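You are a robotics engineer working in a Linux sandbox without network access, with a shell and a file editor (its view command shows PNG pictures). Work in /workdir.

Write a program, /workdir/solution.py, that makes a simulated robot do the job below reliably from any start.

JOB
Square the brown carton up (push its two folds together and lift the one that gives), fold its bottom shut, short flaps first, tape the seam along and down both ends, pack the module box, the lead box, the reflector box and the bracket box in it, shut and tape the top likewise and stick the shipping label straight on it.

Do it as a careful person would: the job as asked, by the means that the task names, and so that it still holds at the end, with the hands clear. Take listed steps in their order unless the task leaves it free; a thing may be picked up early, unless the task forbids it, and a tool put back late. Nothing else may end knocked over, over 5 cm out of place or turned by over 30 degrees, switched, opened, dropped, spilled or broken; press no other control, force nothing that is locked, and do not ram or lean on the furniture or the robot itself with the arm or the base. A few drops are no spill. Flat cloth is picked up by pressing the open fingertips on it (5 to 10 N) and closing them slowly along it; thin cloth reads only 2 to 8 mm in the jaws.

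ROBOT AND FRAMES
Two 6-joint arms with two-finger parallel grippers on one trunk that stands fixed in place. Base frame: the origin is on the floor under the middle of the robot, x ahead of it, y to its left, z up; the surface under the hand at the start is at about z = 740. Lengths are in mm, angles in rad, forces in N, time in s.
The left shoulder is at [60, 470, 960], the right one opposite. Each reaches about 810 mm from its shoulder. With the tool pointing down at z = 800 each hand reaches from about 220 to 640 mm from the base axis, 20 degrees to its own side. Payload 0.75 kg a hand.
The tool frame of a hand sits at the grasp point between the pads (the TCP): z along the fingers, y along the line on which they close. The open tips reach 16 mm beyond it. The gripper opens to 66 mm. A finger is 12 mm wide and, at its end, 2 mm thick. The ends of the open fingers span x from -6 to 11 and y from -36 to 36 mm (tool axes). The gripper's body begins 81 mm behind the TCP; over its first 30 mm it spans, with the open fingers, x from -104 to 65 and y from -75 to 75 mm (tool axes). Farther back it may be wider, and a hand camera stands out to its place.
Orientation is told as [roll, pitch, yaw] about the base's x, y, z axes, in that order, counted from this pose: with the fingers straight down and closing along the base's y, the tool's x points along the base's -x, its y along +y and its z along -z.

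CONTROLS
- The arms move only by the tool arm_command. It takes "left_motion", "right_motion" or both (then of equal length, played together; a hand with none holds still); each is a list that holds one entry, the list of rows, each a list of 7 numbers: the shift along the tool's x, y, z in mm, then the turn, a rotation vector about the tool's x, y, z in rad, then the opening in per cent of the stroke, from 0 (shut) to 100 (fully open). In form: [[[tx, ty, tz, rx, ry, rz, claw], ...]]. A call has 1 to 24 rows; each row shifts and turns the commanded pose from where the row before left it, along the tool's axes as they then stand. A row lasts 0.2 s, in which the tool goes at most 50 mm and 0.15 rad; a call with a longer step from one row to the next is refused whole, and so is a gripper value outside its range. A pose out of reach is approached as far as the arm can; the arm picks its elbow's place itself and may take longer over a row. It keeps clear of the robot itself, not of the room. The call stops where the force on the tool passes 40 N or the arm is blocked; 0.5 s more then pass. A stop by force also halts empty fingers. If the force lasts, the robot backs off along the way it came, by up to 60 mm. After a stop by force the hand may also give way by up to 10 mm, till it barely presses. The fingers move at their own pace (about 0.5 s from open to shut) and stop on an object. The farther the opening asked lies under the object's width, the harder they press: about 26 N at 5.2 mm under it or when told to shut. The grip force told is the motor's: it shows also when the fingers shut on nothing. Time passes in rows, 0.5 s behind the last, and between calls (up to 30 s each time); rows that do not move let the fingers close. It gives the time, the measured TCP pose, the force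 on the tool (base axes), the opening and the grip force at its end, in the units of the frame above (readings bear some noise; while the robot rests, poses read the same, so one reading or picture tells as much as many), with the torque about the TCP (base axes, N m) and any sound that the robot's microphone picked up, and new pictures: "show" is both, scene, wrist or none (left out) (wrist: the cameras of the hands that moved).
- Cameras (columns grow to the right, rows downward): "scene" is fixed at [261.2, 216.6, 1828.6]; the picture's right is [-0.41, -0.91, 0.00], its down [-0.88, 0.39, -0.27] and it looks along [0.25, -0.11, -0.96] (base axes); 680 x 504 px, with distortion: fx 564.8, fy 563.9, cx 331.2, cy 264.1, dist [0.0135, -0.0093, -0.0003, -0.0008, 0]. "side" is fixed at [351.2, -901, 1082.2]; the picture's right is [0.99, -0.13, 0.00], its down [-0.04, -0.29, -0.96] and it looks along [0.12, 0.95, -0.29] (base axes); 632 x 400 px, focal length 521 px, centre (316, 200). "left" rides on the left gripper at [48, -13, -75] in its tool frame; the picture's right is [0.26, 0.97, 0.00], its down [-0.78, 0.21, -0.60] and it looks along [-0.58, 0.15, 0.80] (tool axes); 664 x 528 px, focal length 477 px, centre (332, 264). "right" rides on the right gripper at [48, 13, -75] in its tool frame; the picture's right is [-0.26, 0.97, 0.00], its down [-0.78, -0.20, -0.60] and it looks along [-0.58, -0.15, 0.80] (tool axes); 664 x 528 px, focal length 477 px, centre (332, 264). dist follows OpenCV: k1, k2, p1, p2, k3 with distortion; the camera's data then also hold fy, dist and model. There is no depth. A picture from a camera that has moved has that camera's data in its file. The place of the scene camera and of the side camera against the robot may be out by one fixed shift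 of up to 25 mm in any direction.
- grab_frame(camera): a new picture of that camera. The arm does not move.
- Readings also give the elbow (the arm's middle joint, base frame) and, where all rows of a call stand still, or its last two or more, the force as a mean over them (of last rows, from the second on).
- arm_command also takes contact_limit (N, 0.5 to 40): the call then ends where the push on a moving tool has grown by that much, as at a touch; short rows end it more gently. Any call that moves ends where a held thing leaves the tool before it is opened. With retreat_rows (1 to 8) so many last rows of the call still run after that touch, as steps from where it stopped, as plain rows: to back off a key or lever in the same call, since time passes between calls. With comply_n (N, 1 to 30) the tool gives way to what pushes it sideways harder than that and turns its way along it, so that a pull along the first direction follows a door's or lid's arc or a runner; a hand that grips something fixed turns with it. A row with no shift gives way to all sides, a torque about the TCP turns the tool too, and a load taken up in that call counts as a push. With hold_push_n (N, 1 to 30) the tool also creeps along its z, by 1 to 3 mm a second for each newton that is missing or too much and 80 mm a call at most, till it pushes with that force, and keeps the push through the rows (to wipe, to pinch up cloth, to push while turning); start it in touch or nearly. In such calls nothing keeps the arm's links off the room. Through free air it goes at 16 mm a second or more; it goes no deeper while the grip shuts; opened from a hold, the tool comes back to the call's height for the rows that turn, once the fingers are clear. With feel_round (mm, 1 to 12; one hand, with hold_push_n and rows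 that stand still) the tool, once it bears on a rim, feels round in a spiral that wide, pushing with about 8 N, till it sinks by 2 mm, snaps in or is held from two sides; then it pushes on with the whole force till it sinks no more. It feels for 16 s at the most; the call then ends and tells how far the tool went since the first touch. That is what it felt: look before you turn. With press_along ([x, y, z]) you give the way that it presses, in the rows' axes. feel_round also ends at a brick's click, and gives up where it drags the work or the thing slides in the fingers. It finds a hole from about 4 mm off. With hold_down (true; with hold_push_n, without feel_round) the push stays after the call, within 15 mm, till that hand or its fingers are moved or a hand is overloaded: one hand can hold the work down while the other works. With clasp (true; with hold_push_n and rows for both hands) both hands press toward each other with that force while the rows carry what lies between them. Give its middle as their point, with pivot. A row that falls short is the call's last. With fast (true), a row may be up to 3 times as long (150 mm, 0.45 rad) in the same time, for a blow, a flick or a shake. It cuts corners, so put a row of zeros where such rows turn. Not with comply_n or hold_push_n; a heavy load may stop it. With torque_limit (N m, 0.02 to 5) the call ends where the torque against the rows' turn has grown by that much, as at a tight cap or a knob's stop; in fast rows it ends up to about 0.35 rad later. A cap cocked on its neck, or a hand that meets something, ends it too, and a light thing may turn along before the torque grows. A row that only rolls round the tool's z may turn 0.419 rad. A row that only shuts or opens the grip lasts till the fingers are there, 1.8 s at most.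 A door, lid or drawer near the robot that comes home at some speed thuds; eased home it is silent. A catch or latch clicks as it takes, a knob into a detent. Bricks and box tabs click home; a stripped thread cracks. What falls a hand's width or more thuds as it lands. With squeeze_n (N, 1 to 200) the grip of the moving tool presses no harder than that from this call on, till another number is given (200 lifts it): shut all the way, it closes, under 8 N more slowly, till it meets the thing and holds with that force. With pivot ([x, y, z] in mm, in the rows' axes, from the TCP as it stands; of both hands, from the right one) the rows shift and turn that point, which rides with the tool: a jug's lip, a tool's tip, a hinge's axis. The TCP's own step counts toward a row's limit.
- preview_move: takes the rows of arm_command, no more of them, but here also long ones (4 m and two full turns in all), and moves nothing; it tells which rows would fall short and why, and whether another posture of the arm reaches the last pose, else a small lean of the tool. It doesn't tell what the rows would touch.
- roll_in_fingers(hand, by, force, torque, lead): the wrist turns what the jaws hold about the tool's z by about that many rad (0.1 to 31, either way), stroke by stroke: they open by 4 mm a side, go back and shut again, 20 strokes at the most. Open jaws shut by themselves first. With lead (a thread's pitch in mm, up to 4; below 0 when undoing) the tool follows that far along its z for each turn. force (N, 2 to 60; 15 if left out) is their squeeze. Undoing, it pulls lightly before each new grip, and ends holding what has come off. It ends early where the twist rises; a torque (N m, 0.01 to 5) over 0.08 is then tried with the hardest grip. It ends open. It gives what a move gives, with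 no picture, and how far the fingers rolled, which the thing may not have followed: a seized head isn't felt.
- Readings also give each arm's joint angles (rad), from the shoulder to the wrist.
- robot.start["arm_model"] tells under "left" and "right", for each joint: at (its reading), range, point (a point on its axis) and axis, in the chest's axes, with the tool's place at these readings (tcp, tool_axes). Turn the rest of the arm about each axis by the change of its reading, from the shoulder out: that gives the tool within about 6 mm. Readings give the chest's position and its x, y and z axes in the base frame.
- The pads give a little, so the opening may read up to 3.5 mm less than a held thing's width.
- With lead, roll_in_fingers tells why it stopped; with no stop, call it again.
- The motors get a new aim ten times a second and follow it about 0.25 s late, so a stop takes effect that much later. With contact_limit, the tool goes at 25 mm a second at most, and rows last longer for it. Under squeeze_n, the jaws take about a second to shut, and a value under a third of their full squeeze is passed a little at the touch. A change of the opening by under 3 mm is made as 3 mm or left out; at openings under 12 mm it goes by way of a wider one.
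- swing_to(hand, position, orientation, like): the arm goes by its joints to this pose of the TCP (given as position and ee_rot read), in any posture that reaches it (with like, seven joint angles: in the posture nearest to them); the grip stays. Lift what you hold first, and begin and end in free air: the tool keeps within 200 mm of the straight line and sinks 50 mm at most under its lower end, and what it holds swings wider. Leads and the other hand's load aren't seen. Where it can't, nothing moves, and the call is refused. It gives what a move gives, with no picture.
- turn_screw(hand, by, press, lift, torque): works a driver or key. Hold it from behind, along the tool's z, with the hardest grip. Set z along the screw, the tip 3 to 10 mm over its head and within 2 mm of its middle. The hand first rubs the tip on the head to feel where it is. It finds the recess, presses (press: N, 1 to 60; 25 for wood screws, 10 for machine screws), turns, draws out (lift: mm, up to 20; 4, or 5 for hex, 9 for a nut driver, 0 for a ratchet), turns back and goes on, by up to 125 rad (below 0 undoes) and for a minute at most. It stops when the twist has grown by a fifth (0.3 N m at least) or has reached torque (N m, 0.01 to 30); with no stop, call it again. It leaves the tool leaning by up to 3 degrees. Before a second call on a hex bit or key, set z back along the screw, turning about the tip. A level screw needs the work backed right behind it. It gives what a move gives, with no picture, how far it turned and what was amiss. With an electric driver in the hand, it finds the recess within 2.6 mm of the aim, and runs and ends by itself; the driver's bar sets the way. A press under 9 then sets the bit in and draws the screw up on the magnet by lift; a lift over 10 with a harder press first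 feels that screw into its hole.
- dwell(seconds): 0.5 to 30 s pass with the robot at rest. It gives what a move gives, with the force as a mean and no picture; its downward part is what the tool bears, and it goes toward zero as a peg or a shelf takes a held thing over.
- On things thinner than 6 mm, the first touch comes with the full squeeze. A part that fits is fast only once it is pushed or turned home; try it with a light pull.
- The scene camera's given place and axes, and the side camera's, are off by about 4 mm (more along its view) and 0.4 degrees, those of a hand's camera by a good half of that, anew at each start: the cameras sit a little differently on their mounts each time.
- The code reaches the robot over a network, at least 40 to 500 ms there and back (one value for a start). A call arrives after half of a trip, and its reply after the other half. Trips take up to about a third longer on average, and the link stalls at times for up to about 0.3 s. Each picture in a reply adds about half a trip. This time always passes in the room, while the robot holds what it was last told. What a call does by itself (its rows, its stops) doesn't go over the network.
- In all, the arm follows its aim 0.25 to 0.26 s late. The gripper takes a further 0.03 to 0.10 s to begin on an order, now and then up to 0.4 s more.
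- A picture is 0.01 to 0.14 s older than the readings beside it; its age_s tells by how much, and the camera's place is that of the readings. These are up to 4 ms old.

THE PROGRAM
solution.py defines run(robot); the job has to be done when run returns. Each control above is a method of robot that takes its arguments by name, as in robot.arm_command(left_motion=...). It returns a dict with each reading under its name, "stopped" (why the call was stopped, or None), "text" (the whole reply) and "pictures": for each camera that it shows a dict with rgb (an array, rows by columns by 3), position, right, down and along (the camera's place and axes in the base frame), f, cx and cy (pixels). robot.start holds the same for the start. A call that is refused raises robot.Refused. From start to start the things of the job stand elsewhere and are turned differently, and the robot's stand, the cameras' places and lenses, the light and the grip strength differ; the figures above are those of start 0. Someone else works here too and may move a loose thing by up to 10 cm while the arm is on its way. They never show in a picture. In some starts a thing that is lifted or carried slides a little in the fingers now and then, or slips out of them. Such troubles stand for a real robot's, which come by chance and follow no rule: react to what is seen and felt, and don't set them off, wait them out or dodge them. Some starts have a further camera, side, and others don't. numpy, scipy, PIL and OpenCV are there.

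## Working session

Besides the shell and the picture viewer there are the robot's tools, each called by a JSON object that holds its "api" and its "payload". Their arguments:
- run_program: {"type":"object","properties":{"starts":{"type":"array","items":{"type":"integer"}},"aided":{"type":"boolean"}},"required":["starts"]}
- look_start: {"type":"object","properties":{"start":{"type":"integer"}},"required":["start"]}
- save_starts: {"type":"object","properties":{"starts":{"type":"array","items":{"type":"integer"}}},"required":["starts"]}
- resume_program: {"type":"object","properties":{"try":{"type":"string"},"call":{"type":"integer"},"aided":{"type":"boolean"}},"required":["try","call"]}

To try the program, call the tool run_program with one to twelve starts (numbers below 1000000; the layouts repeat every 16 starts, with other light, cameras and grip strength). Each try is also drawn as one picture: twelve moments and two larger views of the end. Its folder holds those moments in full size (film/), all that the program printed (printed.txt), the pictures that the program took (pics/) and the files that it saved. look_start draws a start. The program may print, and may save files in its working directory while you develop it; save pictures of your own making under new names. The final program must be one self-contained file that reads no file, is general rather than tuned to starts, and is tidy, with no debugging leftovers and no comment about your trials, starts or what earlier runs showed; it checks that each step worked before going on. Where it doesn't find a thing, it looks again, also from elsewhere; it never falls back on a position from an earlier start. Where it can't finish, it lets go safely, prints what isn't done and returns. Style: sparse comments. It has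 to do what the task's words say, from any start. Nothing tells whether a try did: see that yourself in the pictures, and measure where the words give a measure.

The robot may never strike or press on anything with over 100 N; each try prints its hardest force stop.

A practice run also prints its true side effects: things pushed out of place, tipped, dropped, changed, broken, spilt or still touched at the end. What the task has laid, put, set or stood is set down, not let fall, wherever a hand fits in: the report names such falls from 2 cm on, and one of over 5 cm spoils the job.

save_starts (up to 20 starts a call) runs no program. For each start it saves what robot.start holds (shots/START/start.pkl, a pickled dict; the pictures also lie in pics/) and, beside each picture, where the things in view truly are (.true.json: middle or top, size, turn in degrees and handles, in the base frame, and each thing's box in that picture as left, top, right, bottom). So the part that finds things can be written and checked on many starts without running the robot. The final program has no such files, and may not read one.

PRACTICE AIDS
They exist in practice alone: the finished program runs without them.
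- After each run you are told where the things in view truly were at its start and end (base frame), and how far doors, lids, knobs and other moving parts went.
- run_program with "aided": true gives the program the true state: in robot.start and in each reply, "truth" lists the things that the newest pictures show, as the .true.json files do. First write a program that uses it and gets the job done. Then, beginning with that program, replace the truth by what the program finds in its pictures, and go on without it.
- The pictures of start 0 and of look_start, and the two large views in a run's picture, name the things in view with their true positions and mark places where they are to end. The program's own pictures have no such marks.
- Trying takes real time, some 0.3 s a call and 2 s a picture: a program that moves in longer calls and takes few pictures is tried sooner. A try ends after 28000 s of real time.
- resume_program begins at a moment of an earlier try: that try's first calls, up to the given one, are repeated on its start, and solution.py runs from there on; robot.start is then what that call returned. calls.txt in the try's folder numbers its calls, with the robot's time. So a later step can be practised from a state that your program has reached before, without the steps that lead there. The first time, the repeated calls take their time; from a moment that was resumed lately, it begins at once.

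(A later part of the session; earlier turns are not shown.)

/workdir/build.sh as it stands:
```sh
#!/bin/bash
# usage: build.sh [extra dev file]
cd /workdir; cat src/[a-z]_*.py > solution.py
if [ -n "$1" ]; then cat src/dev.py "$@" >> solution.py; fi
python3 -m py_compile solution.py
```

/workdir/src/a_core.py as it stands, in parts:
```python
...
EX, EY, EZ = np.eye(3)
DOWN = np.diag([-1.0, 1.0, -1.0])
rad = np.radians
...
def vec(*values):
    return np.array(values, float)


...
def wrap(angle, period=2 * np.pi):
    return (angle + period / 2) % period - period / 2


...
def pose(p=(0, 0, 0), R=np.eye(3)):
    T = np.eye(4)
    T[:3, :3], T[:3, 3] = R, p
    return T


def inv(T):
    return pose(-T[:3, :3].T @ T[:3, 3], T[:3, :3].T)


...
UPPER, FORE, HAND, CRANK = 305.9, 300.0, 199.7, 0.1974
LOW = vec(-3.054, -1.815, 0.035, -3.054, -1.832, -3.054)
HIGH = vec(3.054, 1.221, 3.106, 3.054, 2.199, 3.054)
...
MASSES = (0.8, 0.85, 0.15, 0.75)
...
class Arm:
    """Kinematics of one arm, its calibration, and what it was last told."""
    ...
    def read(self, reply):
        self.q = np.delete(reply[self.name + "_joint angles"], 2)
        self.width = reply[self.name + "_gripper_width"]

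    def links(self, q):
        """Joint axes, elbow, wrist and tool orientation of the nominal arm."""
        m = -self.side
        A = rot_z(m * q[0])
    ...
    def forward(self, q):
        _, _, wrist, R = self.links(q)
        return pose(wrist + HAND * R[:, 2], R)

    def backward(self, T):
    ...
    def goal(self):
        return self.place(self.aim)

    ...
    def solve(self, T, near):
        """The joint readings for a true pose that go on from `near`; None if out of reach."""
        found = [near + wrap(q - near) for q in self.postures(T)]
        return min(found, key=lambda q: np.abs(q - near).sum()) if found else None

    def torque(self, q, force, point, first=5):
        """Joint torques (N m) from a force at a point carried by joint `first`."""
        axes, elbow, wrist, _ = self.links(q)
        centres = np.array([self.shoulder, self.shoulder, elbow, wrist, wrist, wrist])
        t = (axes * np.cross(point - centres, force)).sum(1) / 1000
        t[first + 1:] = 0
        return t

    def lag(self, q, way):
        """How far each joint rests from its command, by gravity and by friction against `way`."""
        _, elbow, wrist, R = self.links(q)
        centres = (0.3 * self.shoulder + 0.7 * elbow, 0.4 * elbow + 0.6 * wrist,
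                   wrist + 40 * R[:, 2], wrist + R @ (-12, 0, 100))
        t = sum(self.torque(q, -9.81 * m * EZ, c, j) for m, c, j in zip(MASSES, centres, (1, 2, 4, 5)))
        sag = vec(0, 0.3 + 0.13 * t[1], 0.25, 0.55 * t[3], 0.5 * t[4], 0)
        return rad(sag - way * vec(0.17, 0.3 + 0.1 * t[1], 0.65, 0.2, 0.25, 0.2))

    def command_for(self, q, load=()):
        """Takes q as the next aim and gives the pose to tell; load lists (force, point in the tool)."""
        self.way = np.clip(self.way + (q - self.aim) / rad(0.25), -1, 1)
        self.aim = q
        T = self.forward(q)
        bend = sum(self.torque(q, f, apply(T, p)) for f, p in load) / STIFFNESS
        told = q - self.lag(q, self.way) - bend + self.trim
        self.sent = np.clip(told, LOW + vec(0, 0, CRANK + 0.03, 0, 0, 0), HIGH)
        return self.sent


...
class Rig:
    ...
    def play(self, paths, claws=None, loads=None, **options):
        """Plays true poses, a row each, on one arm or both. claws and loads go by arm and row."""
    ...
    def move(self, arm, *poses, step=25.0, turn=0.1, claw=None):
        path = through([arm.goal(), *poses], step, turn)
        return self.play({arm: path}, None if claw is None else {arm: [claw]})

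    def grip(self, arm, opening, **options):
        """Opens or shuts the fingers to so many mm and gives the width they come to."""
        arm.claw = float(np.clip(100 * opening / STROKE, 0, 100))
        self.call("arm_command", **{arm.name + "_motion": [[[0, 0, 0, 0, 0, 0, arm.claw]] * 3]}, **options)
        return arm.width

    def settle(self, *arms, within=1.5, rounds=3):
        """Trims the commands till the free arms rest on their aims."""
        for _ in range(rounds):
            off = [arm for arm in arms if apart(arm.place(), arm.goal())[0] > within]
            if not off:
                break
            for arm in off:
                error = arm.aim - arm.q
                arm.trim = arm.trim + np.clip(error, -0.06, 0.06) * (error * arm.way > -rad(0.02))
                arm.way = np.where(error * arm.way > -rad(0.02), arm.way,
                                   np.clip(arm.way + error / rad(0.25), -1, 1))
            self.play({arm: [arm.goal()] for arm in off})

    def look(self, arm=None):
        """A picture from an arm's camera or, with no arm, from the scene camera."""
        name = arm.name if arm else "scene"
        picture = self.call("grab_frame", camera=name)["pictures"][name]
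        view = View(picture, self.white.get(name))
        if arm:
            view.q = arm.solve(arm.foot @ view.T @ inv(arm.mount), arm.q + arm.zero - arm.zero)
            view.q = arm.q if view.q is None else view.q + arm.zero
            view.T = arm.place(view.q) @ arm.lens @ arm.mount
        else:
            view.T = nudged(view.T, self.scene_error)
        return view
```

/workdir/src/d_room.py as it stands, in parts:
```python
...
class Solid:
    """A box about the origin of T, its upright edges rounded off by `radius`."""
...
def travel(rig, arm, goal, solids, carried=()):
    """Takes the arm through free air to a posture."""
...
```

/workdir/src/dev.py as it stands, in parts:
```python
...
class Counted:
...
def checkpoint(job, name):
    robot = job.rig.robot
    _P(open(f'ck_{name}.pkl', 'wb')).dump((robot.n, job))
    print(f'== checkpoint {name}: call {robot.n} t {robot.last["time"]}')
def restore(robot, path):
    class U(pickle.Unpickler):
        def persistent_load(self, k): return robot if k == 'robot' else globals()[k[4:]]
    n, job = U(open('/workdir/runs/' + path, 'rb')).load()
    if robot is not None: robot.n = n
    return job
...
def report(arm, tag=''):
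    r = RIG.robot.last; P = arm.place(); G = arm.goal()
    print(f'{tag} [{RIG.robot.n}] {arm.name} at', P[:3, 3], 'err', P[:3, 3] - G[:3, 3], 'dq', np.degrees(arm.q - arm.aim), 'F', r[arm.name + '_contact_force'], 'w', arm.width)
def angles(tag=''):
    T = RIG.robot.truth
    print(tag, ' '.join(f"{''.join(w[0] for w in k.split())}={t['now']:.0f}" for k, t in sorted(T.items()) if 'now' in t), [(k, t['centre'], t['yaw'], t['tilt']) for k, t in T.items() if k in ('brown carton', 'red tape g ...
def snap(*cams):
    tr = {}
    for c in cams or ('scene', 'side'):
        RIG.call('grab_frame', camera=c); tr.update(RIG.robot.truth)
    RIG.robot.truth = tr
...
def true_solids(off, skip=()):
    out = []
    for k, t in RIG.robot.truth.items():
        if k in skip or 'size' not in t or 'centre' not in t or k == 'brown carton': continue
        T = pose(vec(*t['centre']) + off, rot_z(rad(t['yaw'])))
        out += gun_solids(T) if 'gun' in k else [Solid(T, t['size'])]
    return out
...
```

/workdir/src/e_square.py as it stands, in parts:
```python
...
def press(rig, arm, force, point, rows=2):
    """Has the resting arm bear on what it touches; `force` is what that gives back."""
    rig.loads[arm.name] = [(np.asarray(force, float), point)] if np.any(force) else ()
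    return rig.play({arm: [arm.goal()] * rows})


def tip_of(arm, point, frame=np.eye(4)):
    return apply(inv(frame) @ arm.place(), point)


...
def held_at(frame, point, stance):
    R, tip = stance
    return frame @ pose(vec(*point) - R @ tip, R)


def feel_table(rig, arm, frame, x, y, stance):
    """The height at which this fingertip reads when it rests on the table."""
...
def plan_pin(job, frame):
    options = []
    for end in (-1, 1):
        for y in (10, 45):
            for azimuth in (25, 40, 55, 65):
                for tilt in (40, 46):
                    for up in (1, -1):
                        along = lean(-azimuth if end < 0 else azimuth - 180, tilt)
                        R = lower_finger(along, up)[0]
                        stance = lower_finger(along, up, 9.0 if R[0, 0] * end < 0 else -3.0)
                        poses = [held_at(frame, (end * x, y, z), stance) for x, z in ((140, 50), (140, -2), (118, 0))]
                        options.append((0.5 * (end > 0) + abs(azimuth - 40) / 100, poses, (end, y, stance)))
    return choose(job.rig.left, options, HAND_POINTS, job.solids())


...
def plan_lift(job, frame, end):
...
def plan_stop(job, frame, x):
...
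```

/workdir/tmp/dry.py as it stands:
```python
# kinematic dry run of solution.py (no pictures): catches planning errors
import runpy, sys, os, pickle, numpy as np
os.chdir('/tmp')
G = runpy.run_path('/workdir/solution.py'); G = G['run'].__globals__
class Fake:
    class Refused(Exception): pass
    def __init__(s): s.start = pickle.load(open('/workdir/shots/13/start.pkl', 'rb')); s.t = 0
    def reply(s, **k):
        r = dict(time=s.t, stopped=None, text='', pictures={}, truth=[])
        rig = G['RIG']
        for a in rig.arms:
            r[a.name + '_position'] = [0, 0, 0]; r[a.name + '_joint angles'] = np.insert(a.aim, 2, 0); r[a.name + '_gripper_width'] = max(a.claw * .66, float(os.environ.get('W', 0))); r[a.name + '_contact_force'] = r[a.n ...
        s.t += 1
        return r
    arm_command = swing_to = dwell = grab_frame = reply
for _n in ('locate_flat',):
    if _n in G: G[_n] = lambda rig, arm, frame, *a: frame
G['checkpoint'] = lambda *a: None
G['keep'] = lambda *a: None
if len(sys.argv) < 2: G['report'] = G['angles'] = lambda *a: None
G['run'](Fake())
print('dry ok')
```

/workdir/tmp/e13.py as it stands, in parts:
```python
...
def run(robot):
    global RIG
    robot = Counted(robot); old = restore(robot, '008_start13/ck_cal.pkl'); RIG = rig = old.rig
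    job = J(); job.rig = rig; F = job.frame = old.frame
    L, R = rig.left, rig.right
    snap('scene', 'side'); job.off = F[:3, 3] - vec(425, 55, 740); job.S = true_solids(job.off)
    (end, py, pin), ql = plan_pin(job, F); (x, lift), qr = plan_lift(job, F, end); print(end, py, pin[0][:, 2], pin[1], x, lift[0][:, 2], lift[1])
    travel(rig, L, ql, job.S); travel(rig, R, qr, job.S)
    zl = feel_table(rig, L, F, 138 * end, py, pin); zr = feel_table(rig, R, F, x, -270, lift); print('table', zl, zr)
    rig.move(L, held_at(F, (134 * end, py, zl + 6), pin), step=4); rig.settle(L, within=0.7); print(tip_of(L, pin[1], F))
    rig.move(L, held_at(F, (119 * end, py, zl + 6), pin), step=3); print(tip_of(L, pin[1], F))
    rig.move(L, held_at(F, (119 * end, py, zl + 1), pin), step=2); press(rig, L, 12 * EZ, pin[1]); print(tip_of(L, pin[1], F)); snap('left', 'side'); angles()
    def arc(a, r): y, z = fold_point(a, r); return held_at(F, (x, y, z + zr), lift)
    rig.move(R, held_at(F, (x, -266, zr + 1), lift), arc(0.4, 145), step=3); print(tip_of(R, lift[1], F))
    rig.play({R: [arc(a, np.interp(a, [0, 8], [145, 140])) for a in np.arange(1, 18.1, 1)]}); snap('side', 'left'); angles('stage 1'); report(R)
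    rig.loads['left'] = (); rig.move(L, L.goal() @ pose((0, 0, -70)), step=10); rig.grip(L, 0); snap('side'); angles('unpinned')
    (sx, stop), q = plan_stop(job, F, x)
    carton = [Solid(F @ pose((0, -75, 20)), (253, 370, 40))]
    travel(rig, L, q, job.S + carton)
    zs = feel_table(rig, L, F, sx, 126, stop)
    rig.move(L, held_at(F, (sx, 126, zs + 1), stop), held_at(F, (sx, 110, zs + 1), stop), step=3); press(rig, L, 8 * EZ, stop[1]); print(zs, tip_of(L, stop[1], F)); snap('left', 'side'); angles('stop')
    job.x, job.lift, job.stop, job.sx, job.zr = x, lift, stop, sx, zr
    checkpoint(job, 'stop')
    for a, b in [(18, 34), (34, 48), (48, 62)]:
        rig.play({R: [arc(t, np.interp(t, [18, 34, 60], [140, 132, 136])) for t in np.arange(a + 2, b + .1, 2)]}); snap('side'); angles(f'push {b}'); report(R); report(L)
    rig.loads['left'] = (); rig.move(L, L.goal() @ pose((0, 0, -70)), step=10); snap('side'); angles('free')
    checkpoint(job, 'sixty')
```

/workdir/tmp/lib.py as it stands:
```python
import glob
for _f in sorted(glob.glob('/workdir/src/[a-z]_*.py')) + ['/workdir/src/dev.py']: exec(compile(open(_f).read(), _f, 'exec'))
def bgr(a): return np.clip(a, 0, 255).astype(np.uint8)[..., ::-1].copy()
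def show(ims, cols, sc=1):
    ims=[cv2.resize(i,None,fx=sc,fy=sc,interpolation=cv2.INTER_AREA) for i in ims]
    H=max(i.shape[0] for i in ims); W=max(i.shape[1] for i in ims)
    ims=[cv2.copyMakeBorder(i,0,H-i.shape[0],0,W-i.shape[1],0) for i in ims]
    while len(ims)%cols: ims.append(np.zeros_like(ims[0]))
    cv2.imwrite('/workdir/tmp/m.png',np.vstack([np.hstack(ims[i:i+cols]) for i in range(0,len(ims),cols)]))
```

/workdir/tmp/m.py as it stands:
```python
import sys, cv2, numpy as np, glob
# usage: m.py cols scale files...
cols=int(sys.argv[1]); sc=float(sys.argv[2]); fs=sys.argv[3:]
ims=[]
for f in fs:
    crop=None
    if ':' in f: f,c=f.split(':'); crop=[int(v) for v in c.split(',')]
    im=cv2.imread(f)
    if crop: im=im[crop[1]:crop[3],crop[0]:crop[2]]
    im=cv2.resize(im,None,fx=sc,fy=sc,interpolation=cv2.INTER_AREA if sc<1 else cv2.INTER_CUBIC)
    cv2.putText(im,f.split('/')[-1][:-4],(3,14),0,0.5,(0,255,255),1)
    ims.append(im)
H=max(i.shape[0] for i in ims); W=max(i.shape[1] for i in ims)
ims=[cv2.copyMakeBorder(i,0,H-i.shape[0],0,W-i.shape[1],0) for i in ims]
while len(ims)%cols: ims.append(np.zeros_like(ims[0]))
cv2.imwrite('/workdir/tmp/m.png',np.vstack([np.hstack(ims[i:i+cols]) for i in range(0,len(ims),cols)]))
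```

View /workdir/tmp/m.png

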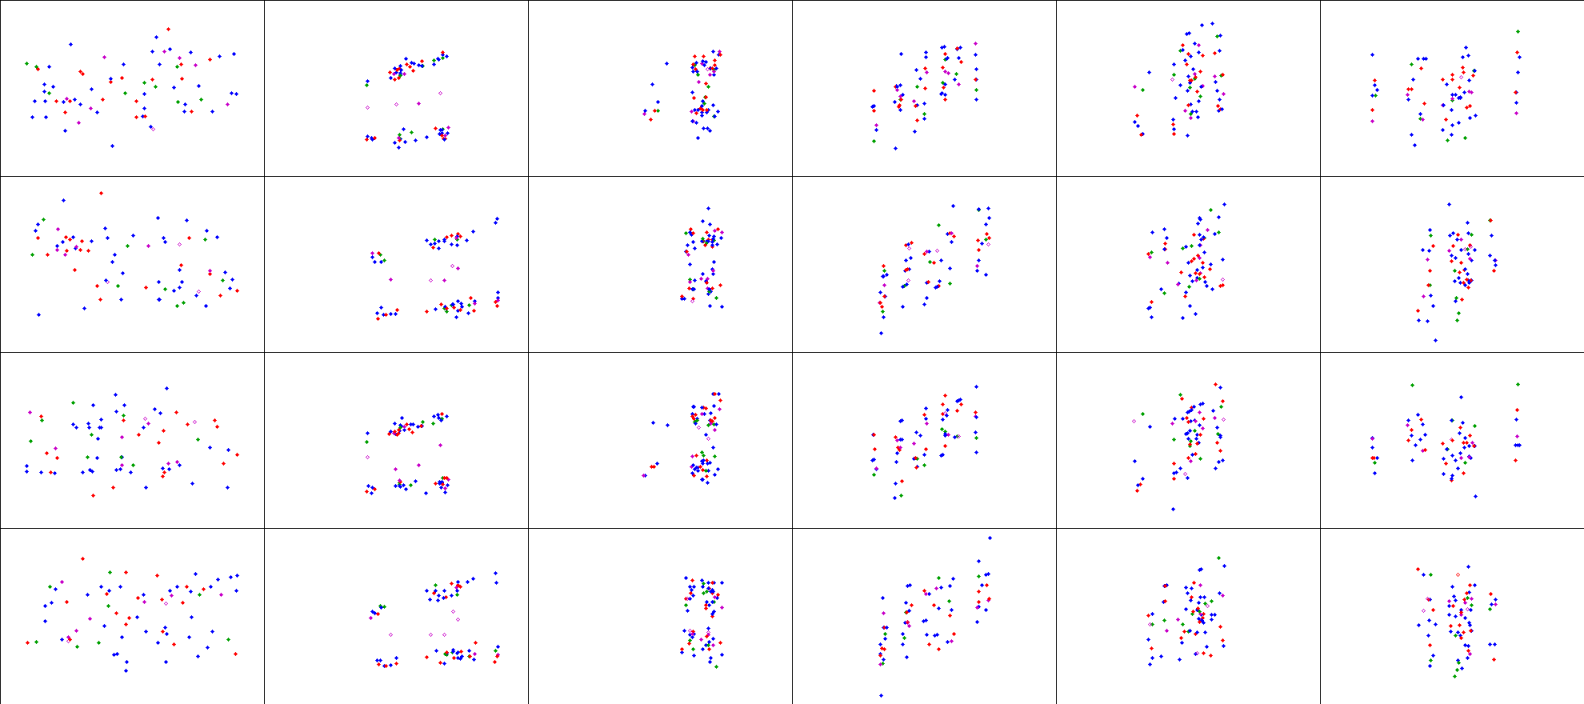

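```bash
cd /workdir; cat > tmp/t.py <<'E'
exec(open('/workdir/tmp/lib.py').read())
np.set_printoptions(precision=2)
for s in range(4):
    st=pickle.load(open(f'shots/{s}/start.pkl','rb'))
    for n in ('left','right'):
        a=Arm(n,st); q=np.delete(st[n+'_joint angles'],2); T=a.forward(q)
        P=pose(st[n+'_position'],Rotation.from_euler('xyz',st[n+'_ee_rot']).as_matrix()@DOWN)
        print(s,n,T[:3,3]-P[:3,3],a.forward(a.q)[:3,3]-P[:3,3],np.degrees(q-a.q),np.degrees(a.solve(P,q)-a.q), st['chest position'])
st=pickle.load(open('shots/13/start.pkl','rb')); A={n:Arm(n,st) for n in ('left','right')}
for n in A:
    log=[l for l in pickle.load(open(f'runs/026_start4/lag.pkl','rb')) if l[0]==n]
    for l in log:
        if l[1]=='dwell': print(n,np.degrees(l[4]-l[2]), A[n].forward(l[4])[:3,3]-A[n].forward(l[2])[:3,3])
    break
E
python3 tmp/t.py
```

```text
0 left [ 0.14 -0.14 -0.49] [ 0.36  0.04 -0.15] [0.   0.02 0.04 0.05 0.03 0.07] [ 0.05 -0.09  0.09 -0.05 -0.03  0.05] [0.0, 0.1, 959.9]
0 right [-0.38  0.66  0.01] [-0.19  0.55 -0.35] [ 0.01 -0.02 -0.04  0.05  0.    0.07] [-0.01 -0.18  0.25 -0.09 -0.09  0.03] [0.0, 0.1, 959.9]
1 left [ 0.63 -0.05  0.2 ] [ 0.78 -0.31 -0.05] [-0.03 -0.03 -0.01 -0.01  0.06 -0.03] [-0.03 -0.22  0.26 -0.01 -0.14  0.09] [0.1, -0.1, 960.0]
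1 right [-0.2   0.16  0.23] [ 0.13 -0.04 -0.46] [ 0.05 -0.06 -0.03 -0.02  0.   -0.02] [ 0.02 -0.01 -0.07 -0.02  0.06 -0.03] [0.1, -0.1, 960.0]
2 left [ 0.32 -0.16  0.3 ] [ 0.5  -0.07  0.06] [ 0.   -0.04 -0.01  0.04  0.04 -0.01] [ 0.04 -0.11  0.1  -0.01 -0.02  0.09] [0.0, -0.1, 960.0]
2 right [ 0.14 -0.05  0.49] [ 0.08 -0.01 -0.18] [ 0.01 -0.07  0.   -0.04  0.01  0.03] [ 0.02 -0.   -0.03 -0.02  0.04  0.03] [0.0, -0.1, 960.0]
3 left [ 0.61 -0.4  -0.35] [ 0.57 -0.18 -0.06] [ 0.02  0.07 -0.01  0.02  0.02  0.02] [-0.01 -0.15  0.14 -0.03 -0.05  0.08] [0.1, -0.0, 960.0]
3 right [ 0.    0.07 -0.51] [ 0.04  0.05 -0.24] [ 0.02  0.02  0.02 -0.04 -0.02 -0.  ] [ 0.02  0.01 -0.06 -0.06  0.07  0.05] [0.1, -0.0, 960.0]
left [0. 0. 0. 0. 0. 0.] [0. 0. 0.]
left [-0.11 -0.11 -0.17  0.    0.    0.  ] [0.92 0.28 1.55]
left [-0.06  0.    0.    0.   -0.11  0.  ] [ 0.46  0.5  -0.19]
left [ 0.    0.    0.06 -0.11  0.06  0.11] [-0.71  0.14 -0.33]
left [ 0.    0.   -0.11  0.    0.    0.  ] [ 0.47 -0.3   0.73]
left [ 0.   -0.11 -0.29 -0.11  0.   -0.06] [ 1.08 -0.34  2.69]
left [0.   0.   0.11 0.   0.   0.  ] [-0.49  0.25 -0.61]
left [ 0.   -0.06 -0.11  0.    0.    0.  ] [ 0.48 -0.25  0.94]
left [ 0.    0.    0.    0.   -0.11  0.  ] [ 0.03 -0.4  -0.03]
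left [-0.06  0.    0.11  0.    0.11  0.  ] [-0.15  1.21 -0.58]
left [ 0.   -0.06  0.    0.    0.    0.  ] [-0.01  0.02  0.41]
left [0.11 0.11 0.06 0.   0.   0.  ] [-0.77 -0.32 -1.1 ]
left [0.   0.   0.06 0.   0.   0.  ] [-0.27  0.09 -0.34]
left [ 0.   -0.11 -0.23  0.   -0.11  0.  ] [ 1.47 -0.46  2.31]
left [-0.11  0.    0.    0.   -0.11  0.  ] [-0.08  0.61 -0.07]
left [ 0.    0.06 -0.17  0.    0.    0.  ] [ 0.88 -0.35  0.57]
left [ 0.    0.11 -0.11  0.    0.    0.  ] [ 0.45 -0.38 -0.15]
left [ 0.   -0.11 -0.23  0.    0.    0.  ] [ 1.01 -0.99  1.93]
```

```bash
cd /workdir; cat > tmp/t.py <<'E'
exec(open('/workdir/tmp/lib.py').read())
np.set_printoptions(precision=2)
st=pickle.load(open('shots/13/start.pkl','rb')); A={n:Arm(n,st) for n in ('left','right')}
def grav(a,q):
    _, elbow, wrist, R = a.links(q)
    centres = (0.3 * a.shoulder + 0.7 * elbow, 0.4 * elbow + 0.6 * wrist, wrist + 40 * R[:, 2], wrist + R @ (-12, 0, 100))
    return sum(a.torque(q, -9.81 * m * EZ, c, j) for m, c, j in zip(MASSES, centres, (1, 2, 4, 5)))
def model(a,q,way):
    t=grav(a,q)
    return rad(vec(0,0.23+0.145*t[1],0.25,0.57*t[3],0.47*t[4],0)-way*vec(.19,.51+.078*t[1],.52,.2,.25,.22))
R=[];C=[]
for s in (13,4):
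  for n in A:
    log=[l for l in pickle.load(open(f'runs/026_start{s}/lag.pkl','rb')) if l[0]==n]
    for k,(_,kind,q0,s0,q,sent,aim,way) in enumerate(log):
        if kind=='dwell': continue
        r=np.degrees(q-sent-model(A[n],q,way)); c=A[n].forward(q)[:3,3]-A[n].forward(q-rad(r))[:3,3]
        if s==4 and n=='left' and 10<=k<30: print(kind.ljust(10),way,r,c)
        if kind=='move0.03': R.append(r);C.append(c)
R=np.array(R);C=np.array(C); print(R.std(0),C.mean(0),C.std(0)); print(np.corrcoef(R.T))
E
python3 tmp/t.py
```

```text
swing      [-1.  1.  1.  1. -1.  1.] [-0.04  0.1   0.12  0.06  0.24 -0.04] [-1.15 -0.19 -0.54]
move0.03   [-1. -1. -1. -1. -1.  1.] [ 0.01  0.02 -0.2  -0.17  0.06  0.02] [0.58 0.09 0.5 ]
move0.03   [ 1.  1.  1.  1.  1. -1.] [-0.    0.04  0.12  0.23  0.01 -0.6 ] [-0.27 -0.31 -0.25]
move0.01   [ 1.  1.  1.  1.  1. -1.] [ 0.05  0.16  0.06  0.35 -0.05 -0.42] [ 0.2  -0.69 -0.53]
move0.03   [ 1.  1.  1.  1.  1. -1.] [-0.06  0.04 -0.11  0.12  0.23 -0.19] [ 0.45 -0.16  0.83]
move0.004  [ 0.08  1.    1.    1.    0.08 -0.08] [ 0.15  0.22 -0.11  0.12  0.46 -0.  ] [-0.93 -1.57  0.36]
move0.03   [ 1. -1. -1. -1.  1. -1.] [ 0.05 -0.1  -0.14  0.12 -0.05 -0.31] [ 1.07 -0.45  1.18]
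move0.01   [ 1. -1.  1. -1.  1.  1.] [ 0.17 -0.2   0.06  0.12 -0.11  0.02] [-0.21 -0.91  0.91]
swing      [ 1. -1. -1. -1. -1. -1.] [ 0.23 -0.04 -0.18 -0.71 -0.02  0.4 ] [ 0.52 -0.36  1.09]
move0.03   [-1.  1. -1. -1.  1.  1.] [-0.1  -0.23  0.39 -0.08 -0.13  0.16] [-0.81  1.66 -0.54]
move0.03   [ 1. -1.  1.  1. -1. -1.] [-0.17 -0.15  0.42  0.32 -0.36 -0.45] [-0.28  1.07 -0.85]
move0.01   [ 1. -1. -1.  1.  1. -1.] [-0.06 -0.15  0.39  0.21 -0.01 -0.11] [-1.57  0.93 -1.21]
move0.03   [ 1. -1. -1.  1.  1. -1.] [ 0.06 -0.15  0.39  0.1  -0.13  0.  ] [-1.57  0.35 -1.17]
move0.004  [ 1.   -0.08 -1.    0.08  0.08 -1.  ] [-0.   -0.42  0.11  0.15  0.1  -0.05] [-1.16  0.25  2.52]
move0.03   [-1. -1.  1.  1.  1.  1.] [ 0.07 -0.04  0.02 -0.31  0.16  0.27] [-0.57  0.5  -0.27]
move0.01   [-1. -1. -1. -1. -1. -1.] [-0.04 -0.27  0.28 -0.02  0.04 -0.23] [-1.15  1.11  0.09]
[0.11 0.15 0.21 0.16 0.19 0.23] [-0.1   0.01 -0.18] [0.63 0.71 0.84]
[[ 1.   -0.11 -0.06 -0.47  0.1   0.61]
 [-0.11  1.   -0.65 -0.01  0.47 -0.03]
 [-0.06 -0.65  1.    0.07 -0.71 -0.08]
 [-0.47 -0.01  0.07  1.   -0.09 -0.69]
 [ 0.1   0.47 -0.71 -0.09  1.    0.04]
 [ 0.61 -0.03 -0.08 -0.69  0.04  1.  ]]
```

```bash
cd /workdir; python3 - <<'E'
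s=open('src/a_core.py').read()
s=s.replace("""        self.q = np.delete(reply[self.name + "_joint angles"], 2)
        self.width""","""        self.q = np.delete(reply[self.name + "_joint angles"], 2)
        R = Rotation.from_euler("xyz", reply[self.name + "_ee_rot"]).as_matrix() @ DOWN
        for q in self.backward(pose(reply[self.name + "_position"], R)):
            if np.abs(wrap(q - self.q)).max() < 0.05:
                self.q = self.q + wrap(q - self.q)
        self.width""")
s=s.replace("""        sag = vec(0, 0.3 + 0.13 * t[1], 0.25, 0.55 * t[3], 0.5 * t[4], 0)
        return rad(sag - way * vec(0.17, 0.3 + 0.1 * t[1], 0.65, 0.2, 0.25, 0.2))""","""        sag = vec(0, 0.23 + 0.145 * t[1], 0.25, 0.57 * t[3], 0.47 * t[4], 0)
        return rad(sag - way * vec(0.19, 0.51 + 0.078 * t[1], 0.52, 0.2, 0.25, 0.22))""")
s=s.replace("(q - self.aim) / rad(0.25), -1, 1)\n        self.aim = q","(q - self.aim) / rad(0.07), -1, 1)\n        self.aim = q")
s=s.replace("""                arm.trim = arm.trim + np.clip(error, -0.06, 0.06) * (error * arm.way > -rad(0.02))
                arm.way = np.where(error * arm.way > -rad(0.02), arm.way,
                                   np.clip(arm.way + error / rad(0.25), -1, 1))""","""                arm.trim = arm.trim + np.clip(error, -0.06, 0.06) * np.abs(arm.way)
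                arm.way = np.where(np.abs(error) > rad(0.04), np.sign(error), arm.way)""")
s=s.replace("""        self.sent = np.clip(told, LOW + vec(0, 0, CRANK + 0.03, 0, 0, 0), HIGH)
        return self.sent""","""        return np.clip(told, LOW + vec(0, 0, CRANK + 0.03, 0, 0, 0), HIGH)""")
s=s.replace("view.q = arm.solve(arm.foot @ view.T @ inv(arm.mount), arm.q + arm.zero - arm.zero)","view.q = arm.solve(arm.foot @ view.T @ inv(arm.mount), arm.q)")
open('src/a_core.py','w').write(s)
s=open('src/e_square.py').read()
s=s.replace("for y in (10, 45):","for y in (-24,):")
open('src/e_square.py','w').write(s)
s=open('tmp/dry.py').read()
s=s.replace("r[a.name + '_position'] = [0, 0, 0];","T = a.forward(a.aim); r[a.name + '_position'] = T[:3, 3]; r[a.name + '_ee_rot'] = G['Rotation'].from_matrix(T[:3, :3] @ G['DOWN']).as_euler('xyz');")
open('tmp/dry.py','w').write(s)
s=open('tmp/e13.py').read()
s=s.replace("rig.move(L, held_at(F, (134 * end, py, zl + 6), pin), step=4); rig.settle(L, within=0.7)","rig.move(L, held_at(F, (138 * end, py, zl + 9), pin), held_at(F, (133 * end, py, zl + 7), pin), step=4); print(tip_of(L, pin[1], F)); rig.settle(L, within=0.7)").replace("(119 * end, py, zl + 6)","(119 * end, py, zl + 5.5)")
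open('tmp/e13.py','w').write(s)
E
./build.sh tmp/e13.py; python3 tmp/dry.py
```

```text
-1 -24 [ 0.3 -0.7 -0.7] [-3.  34.3 16. ] -42 [ 0.   0.5 -0.8] [  3.  -34.3  16. ]
table -3.000000000000135 -2.9999999999999503
[-133.  -24.    4.]
[-133.  -24.    4.]
[-119.   -24.     2.5]
[-119.  -24.   -2.]
[ -42. -255.   -2.]
-2.9999999999995453 [-42. 110.  -2.]
dry ok
```

{"api": "resume_program", "payload": {"try": "008_start13", "call": 53, "aided": true}}

```text
start 13: the program ran to its end; ended at 126 s after 46 calls; force stops 0; side effects: none; picture: runs/027_start13/film.png
truly, at the start (base frame, mm): brown carton middle [425.0, 55.0, 742.0], turned -90.0 degrees; module box middle [305.0, 272.0, 758.0], turned -105.0 degrees; brown carton inside top [380.0, 55.0, 818.0], turned -90.0 degrees; lead box middle [445.0, 244.0, 755.0], turned 174.0 degrees; reflector box middle [401.0, 463.0, 751.0], turned 10.0 degrees; bracket box middle [419.0, -461.0, 756.0], turned 79.0 degrees; shipping label middle [555.0, 270.0, 815.0], turned -90.0 degrees; brown carton back bottom flap middle [336.0, -95.0, 751.0], turned to 0.0 degrees (shut 90.0, open 0.0); brown carton front bottom flap middle [336.0, 55.0, 742.0], turned to 0.0 degrees (shut 90.0, open 0.0); brown carton right bottom flap middle [340.0, -130.0, 744.0], turned to -0.0 degrees (shut 90.0, open 0.0); brown carton left bottom flap middle [340.0, 90.0, 748.0], turned to 0.0 degrees (shut 90.0, open 0.0); label feeder middle [581.0, 270.0, 777.0], turned -90.0 degrees; brown carton back wall middle [425.0, -95.0, 751.0], turned to 178.0 degrees (shut 90.0, open 0.0); brown carton right wall middle [425.0, -130.0, 744.0], turned to 2.0 degrees (shut 90.0, open 0.0); brown carton left wall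 middle [425.0, 90.0, 748.0], turned to 2.0 degrees (shut 90.0, open 0.0); brown carton back top flap middle [514.0, -95.0, 751.0], turned to 0.0 degrees (shut 90.0, open 0.0)
truly, at the end (base frame, mm): module box middle [380.0, 331.0, 758.0], turned -105.0 degrees; brown carton inside top [381.0, 60.0, 819.0], turned -87.0 degrees; lead box middle [445.0, 244.0, 755.0], turned 174.0 degrees; reflector box middle [401.0, 463.0, 751.0], turned 10.0 degrees; bracket box middle [419.0, -461.0, 756.0], turned 79.0 degrees; shipping label middle [555.0, 270.0, 815.0], turned -90.0 degrees; brown carton left bottom flap middle [339.0, 93.0, 748.0], turned to 0.5 degrees (shut 90.0, open 0.0); brown carton left wall middle [424.0, 98.0, 748.0], turned to 2.0 degrees (shut 90.0, open 0.0); brown carton back bottom flap middle [346.0, -92.0, 751.0], turned to 0.1 degrees (shut 90.0, open 0.0); brown carton back wall middle [434.0, -87.0, 751.0], turned to 178.0 degrees (shut 90.0, open 0.0); brown carton right bottom flap middle [352.0, -127.0, 745.0], turned to 0.0 degrees (shut 90.0, open 0.0); brown carton right wall middle [437.0, -122.0, 744.0], turned to 2.0 degrees (shut 90.0, open 0.0); brown carton front bottom flap middle [337.0, 58.0, 742.0], turned to -0.1 degrees (shut 90.0, open 0.0); brown carton left top flap middle [508.0, 103.0, 748.0], turned to -0.3 degrees (shut 90.0, open 0.0); brown carton back top flap middle [523.0, -82.0, 751.0], turned to -0.1 degrees (shut 90.0, open 0.0); brown carton front top flap middle [514.0, 68.0, 742.0], turned to 0.7 degrees (shut 90.0, open 0.0)
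truly, parts that move: brown carton back bottom flap turns from 90 (shut) to 0 (open) degrees: 0 at the start, 0 to 0.1 on the way, 0.1 at the end; brown carton front bottom flap turns from 90 (shut) to 0 (open) degrees: 0 at the start, -0.3 to 0 on the way, -0.1 at the end; brown carton right bottom flap turns from 90 (shut) to 0 (open) degrees: -0 at the start, -0 to -0 on the way, 0 at the end; brown carton left bottom flap turns from 90 (shut) to 0 (open) degrees: 0 at the start, 0 to 0.6 on the way, 0.5 at the end; brown carton back wall turns from 90 (shut) to 0 (open) degrees: 178 at the start, 178 to 178 on the way, 178 at the end; brown carton right wall turns from 90 (shut) to 0 (open) degrees: 2 at the start, 2 to 2 on the way, 2 at the end; brown carton left wall turns from 90 (shut) to 0 (open) degrees: 2 at the start, 2 to 2 on the way, 2 at the end; brown carton back top flap turns from 90 (shut) to 0 (open) degrees: 0 at the start, -0.1 to 0 on the way, -0.1 at the end
-1 -24 [ 0.3 -0.7 -0.7] [-3.  34.3 16. ] -42 [ 0.   0.5 -0.8] [  3.  -34.3  16. ]
table 0.4287487044629117 1.7514030172987773
[-132.9  -24.6    8.7]
[-132.5  -24.4    7.7]
[-118.7  -24.     6. ]
[-117.8  -25.4    2.7]
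 bbf=0 btf=0 bw=178 fbf=-0 lbf=0 lw=2 rbf=-0 rw=2 [('brown carton', [430.0, 54.0, 742.0], -91.0, 0), ('red tape gun', [454.0, -310.0, 769.0], 0.0, 0)]
[ -40.5 -258.8    2.2]
stage 1 bbf=0 btf=-0 bw=178 fbf=-0 lbf=1 lw=2 rbf=0 rw=2 [('brown carton', [434.0, 70.0, 742.0], -92.0, 0), ('red tape gun', [454.0, -310.0, 769.0], 0.0, 0)]
 [78] right at [ 385.2 -164.5  818.3] err [-0.2  0.6  1.5] dq [ 0.  -0.2 -0.1 -0.2  0.2  0. ] F [0.4, -1.0, -4.8] w 65.9
unpinned bbf=0 btf=-0 bw=178 fbf=-0 lbf=1 lw=2 rbf=0 rw=2 [('brown carton', [434.0, 70.0, 742.0], -92.0, 0), ('red tape gun', [454.0, -310.0, 769.0], 0.0, 0)]
0.6769163867816896 [-66.7 110.3   0.9]
stop bbf=0 btf=-0 bw=178 fbf=-0 lbf=0 ltf=-0 lw=2 rbf=0 rw=2 [('red tape gun', [454.0, -310.0, 769.0], 0.0, 0)]
== checkpoint stop: call 91 t 116.5
push 34 bbf=0 btf=-0 bw=178 fbf=-0 ftf=1 lbf=0 ltf=-0 lw=2 rbf=0 rw=2 []
 [93] right at [ 385.2 -141.6  848.7] err [-0.1 -0.1  1.3] dq [-0.1 -0.1 -0.   0.2  0.3 -0.3] F [-0.8, -0.4, -4.4] w 65.9
 [93] left at [359.6 176.6 754.3] err [ 0.2  0.2 -0.8] dq [ 0.   0.1 -0.1 -0.5 -0.   0.5] F [-4.9, 5.6, 12.4] w 0.0
push 48 bbf=0 btf=-0 bw=178 fbf=-0 ftf=1 lbf=0 ltf=-0 lw=2 rbf=0 rw=2 []
 [95] right at [ 384.2 -122.2  874.2] err [-1.1 -0.4  1. ] dq [-0.  -0.3  0.4  0.3 -0.1 -0.4] F [-0.8, -0.8, -5.3] w 65.9
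 [95] left at [359.7 176.6 754.3] err [ 0.3  0.2 -0.8] dq [ 0.   0.1 -0.2 -0.5  0.   0.5] F [-5.8, 7.0, 12.8] w 0.0
push 62 bbf=0 btf=-0 bw=178 fbf=-0 ftf=1 lbf=0 ltf=-0 lw=2 rbf=0 rw=2 []
 [97] right at [384.5 -97.3 892.8] err [-0.7 -1.4 -0.8] dq [-0.  -0.2  0.4 -0.1 -0.2  0.2] F [-7.5, -6.0, -0.2] w 65.9
 [97] left at [359.7 176.6 754.3] err [ 0.3  0.2 -0.8] dq [ 0.   0.2 -0.2 -0.6  0.1  0.6] F [-6.0, 5.9, 13.9] w 0.0
free bbf=0 btf=-0 bw=178 fbf=-0 ftf=1 lbf=0 ltf=-0 lw=2 rbf=0 rw=2 []
== checkpoint sixty: call 99 t 125.8
```

```bash
cd /workdir; ls runs/027_start13/pics/*.png | head -8; P=runs/027_start13/pics; python3 tmp/m.py 2 0.9 $(ls $P/*left.png | head -2) $(ls $P/*side.png | sed -n 2,3p | sed 's/$/:100,100,540,400/')
```

```text
runs/027_start13/pics/066_scene.png
runs/027_start13/pics/067_side.png
runs/027_start13/pics/089_left.png
runs/027_start13/pics/090_side.png
runs/027_start13/pics/094_side.png
runs/027_start13/pics/095_left.png
runs/027_start13/pics/098_side.png
runs/027_start13/pics/109_left.png
```

View /workdir/tmp/m.png

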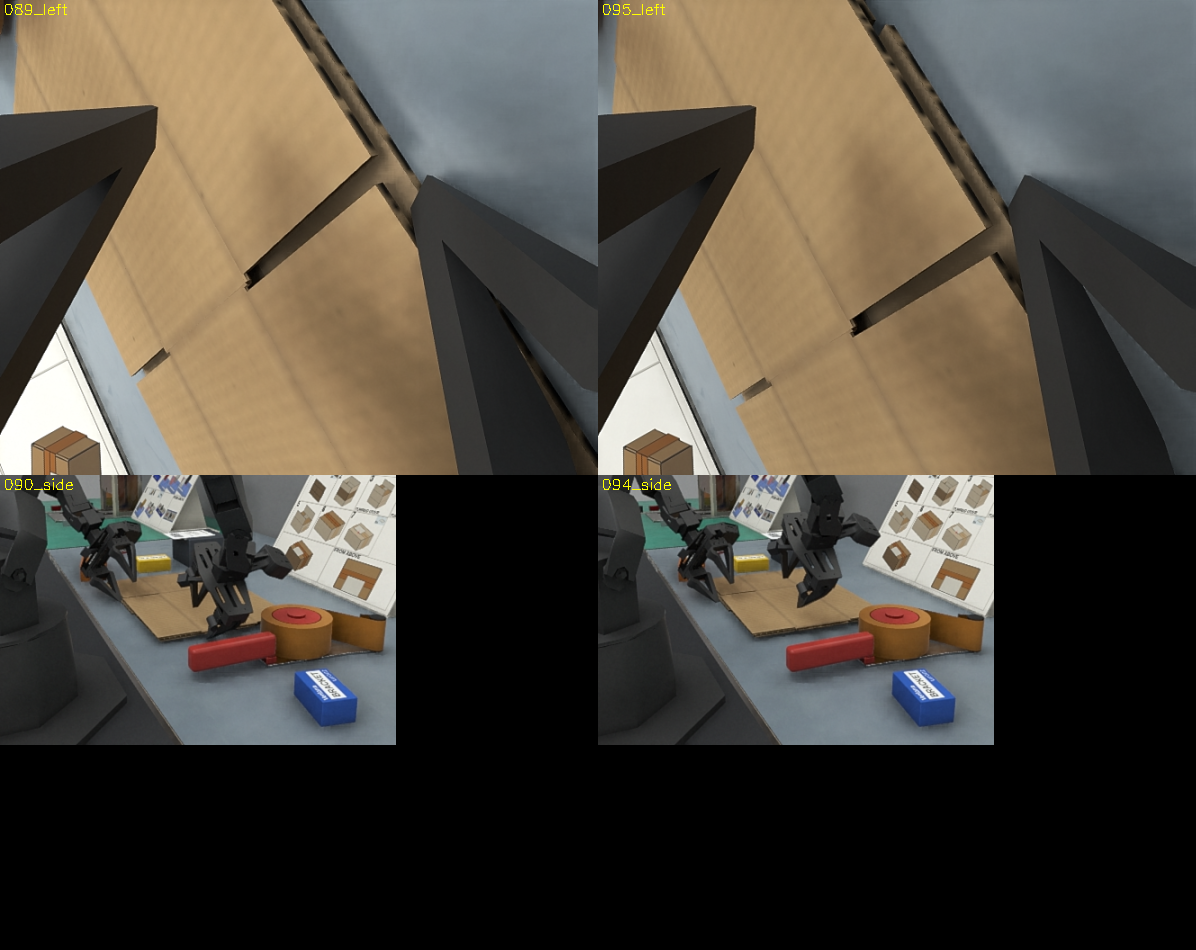

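```bash
cd /workdir
cat > tmp/e13.py <<'E'
class J:
    def solids(self): return self.S
def run(robot):
    global RIG
    robot = Counted(robot); old = restore(robot, '008_start13/ck_cal.pkl'); RIG = rig = old.rig
    job = J(); job.rig = rig; F = job.frame = old.frame
    L, R = rig.left, rig.right
    snap('scene', 'side'); job.off = F[:3, 3] - vec(425, 55, 740); job.S = true_solids(job.off)
    (end, py, pin), ql = plan_pin(job, F); (x, lift), qr = plan_lift(job, F, end); print(end, py, pin[0][:, 2], pin[1], x, lift[0][:, 2], lift[1])
    travel(rig, L, ql, job.S); travel(rig, R, qr, job.S)
    zl = feel_table(rig, L, F, 138 * end, py, pin); zr = feel_table(rig, R, F, x, -268, lift); print('table', zl, zr)
    rig.move(R, held_at(F, (x, -266, zr + 1), lift), held_at(F, (x, -253, zr + 0.5), lift), step=3); seat = tip_of(R, lift[1], F); print(seat); snap('right', 'side'); angles()
    rig.move(L, held_at(F, (138 * end, py, zl + 9), pin), held_at(F, (133 * end, py, zl + 7), pin), step=4); rig.settle(L, within=0.7); print(tip_of(L, pin[1], F))
    rig.move(L, held_at(F, (119 * end, py, zl + 5.5), pin), step=3); print(tip_of(L, pin[1], F))
    rig.move(L, held_at(F, (118 * end, py, zl + 1), pin), step=2); press(rig, L, 12 * EZ, pin[1]); print(tip_of(L, pin[1], F)); snap('left', 'side'); angles()
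    def arc(a, extra=0): return held_at(F, seat + (0, 150 * (np.cos(rad(2)) - np.cos(rad(a))) + extra, 150 * (np.sin(rad(a)) - np.sin(rad(2)))), lift)
    for a0, a1 in ((3, 8), (9, 16)):
        rig.play({R: [arc(a, min(1, a / 6)) for a in np.arange(a0, a1 + .1, 1)]}); snap('side', 'left'); angles('stage 1'); report(R); report(L)
    rig.loads['left'] = (); rig.move(L, L.goal() @ pose((0, 0, -70)), step=10); rig.grip(L, 0); snap('side'); angles('unpinned')
    (sx, stop), q = plan_stop(job, F, x)
    carton = [Solid(F @ pose((0, -75, 20)), (253, 370, 40))]
    travel(rig, L, q, job.S + carton)
    zs = feel_table(rig, L, F, sx, 128, stop)
    rig.move(L, held_at(F, (sx, 128, zs + 1), stop), held_at(F, (sx, 112, zs + 1), stop), step=3); press(rig, L, 8 * EZ, stop[1]); print(zs, tip_of(L, stop[1], F)); snap('left', 'side'); angles('stop')
    job.x, job.lift, job.stop, job.sx, job.zr, job.seat = x, lift, stop, sx, zr, seat
    checkpoint(job, 'stop')
    for a, b in [(16, 30), (30, 46), (46, 62)]:
        rig.play({R: [arc(t, np.interp(t, [16, 30, 60], [1, 10, 8])) for t in np.arange(a + 2, b + .1, 2)]}); snap('side'); angles(f'push {b}'); report(R); report(L)
    rig.loads['left'] = (); rig.move(L, L.goal() @ pose((0, 0, -70)), step=10); snap('side'); angles('free')
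    checkpoint(job, 'sixty')
E
./build.sh tmp/e13.py; python3 tmp/dry.py | tail -1
```

```text
dry ok
```

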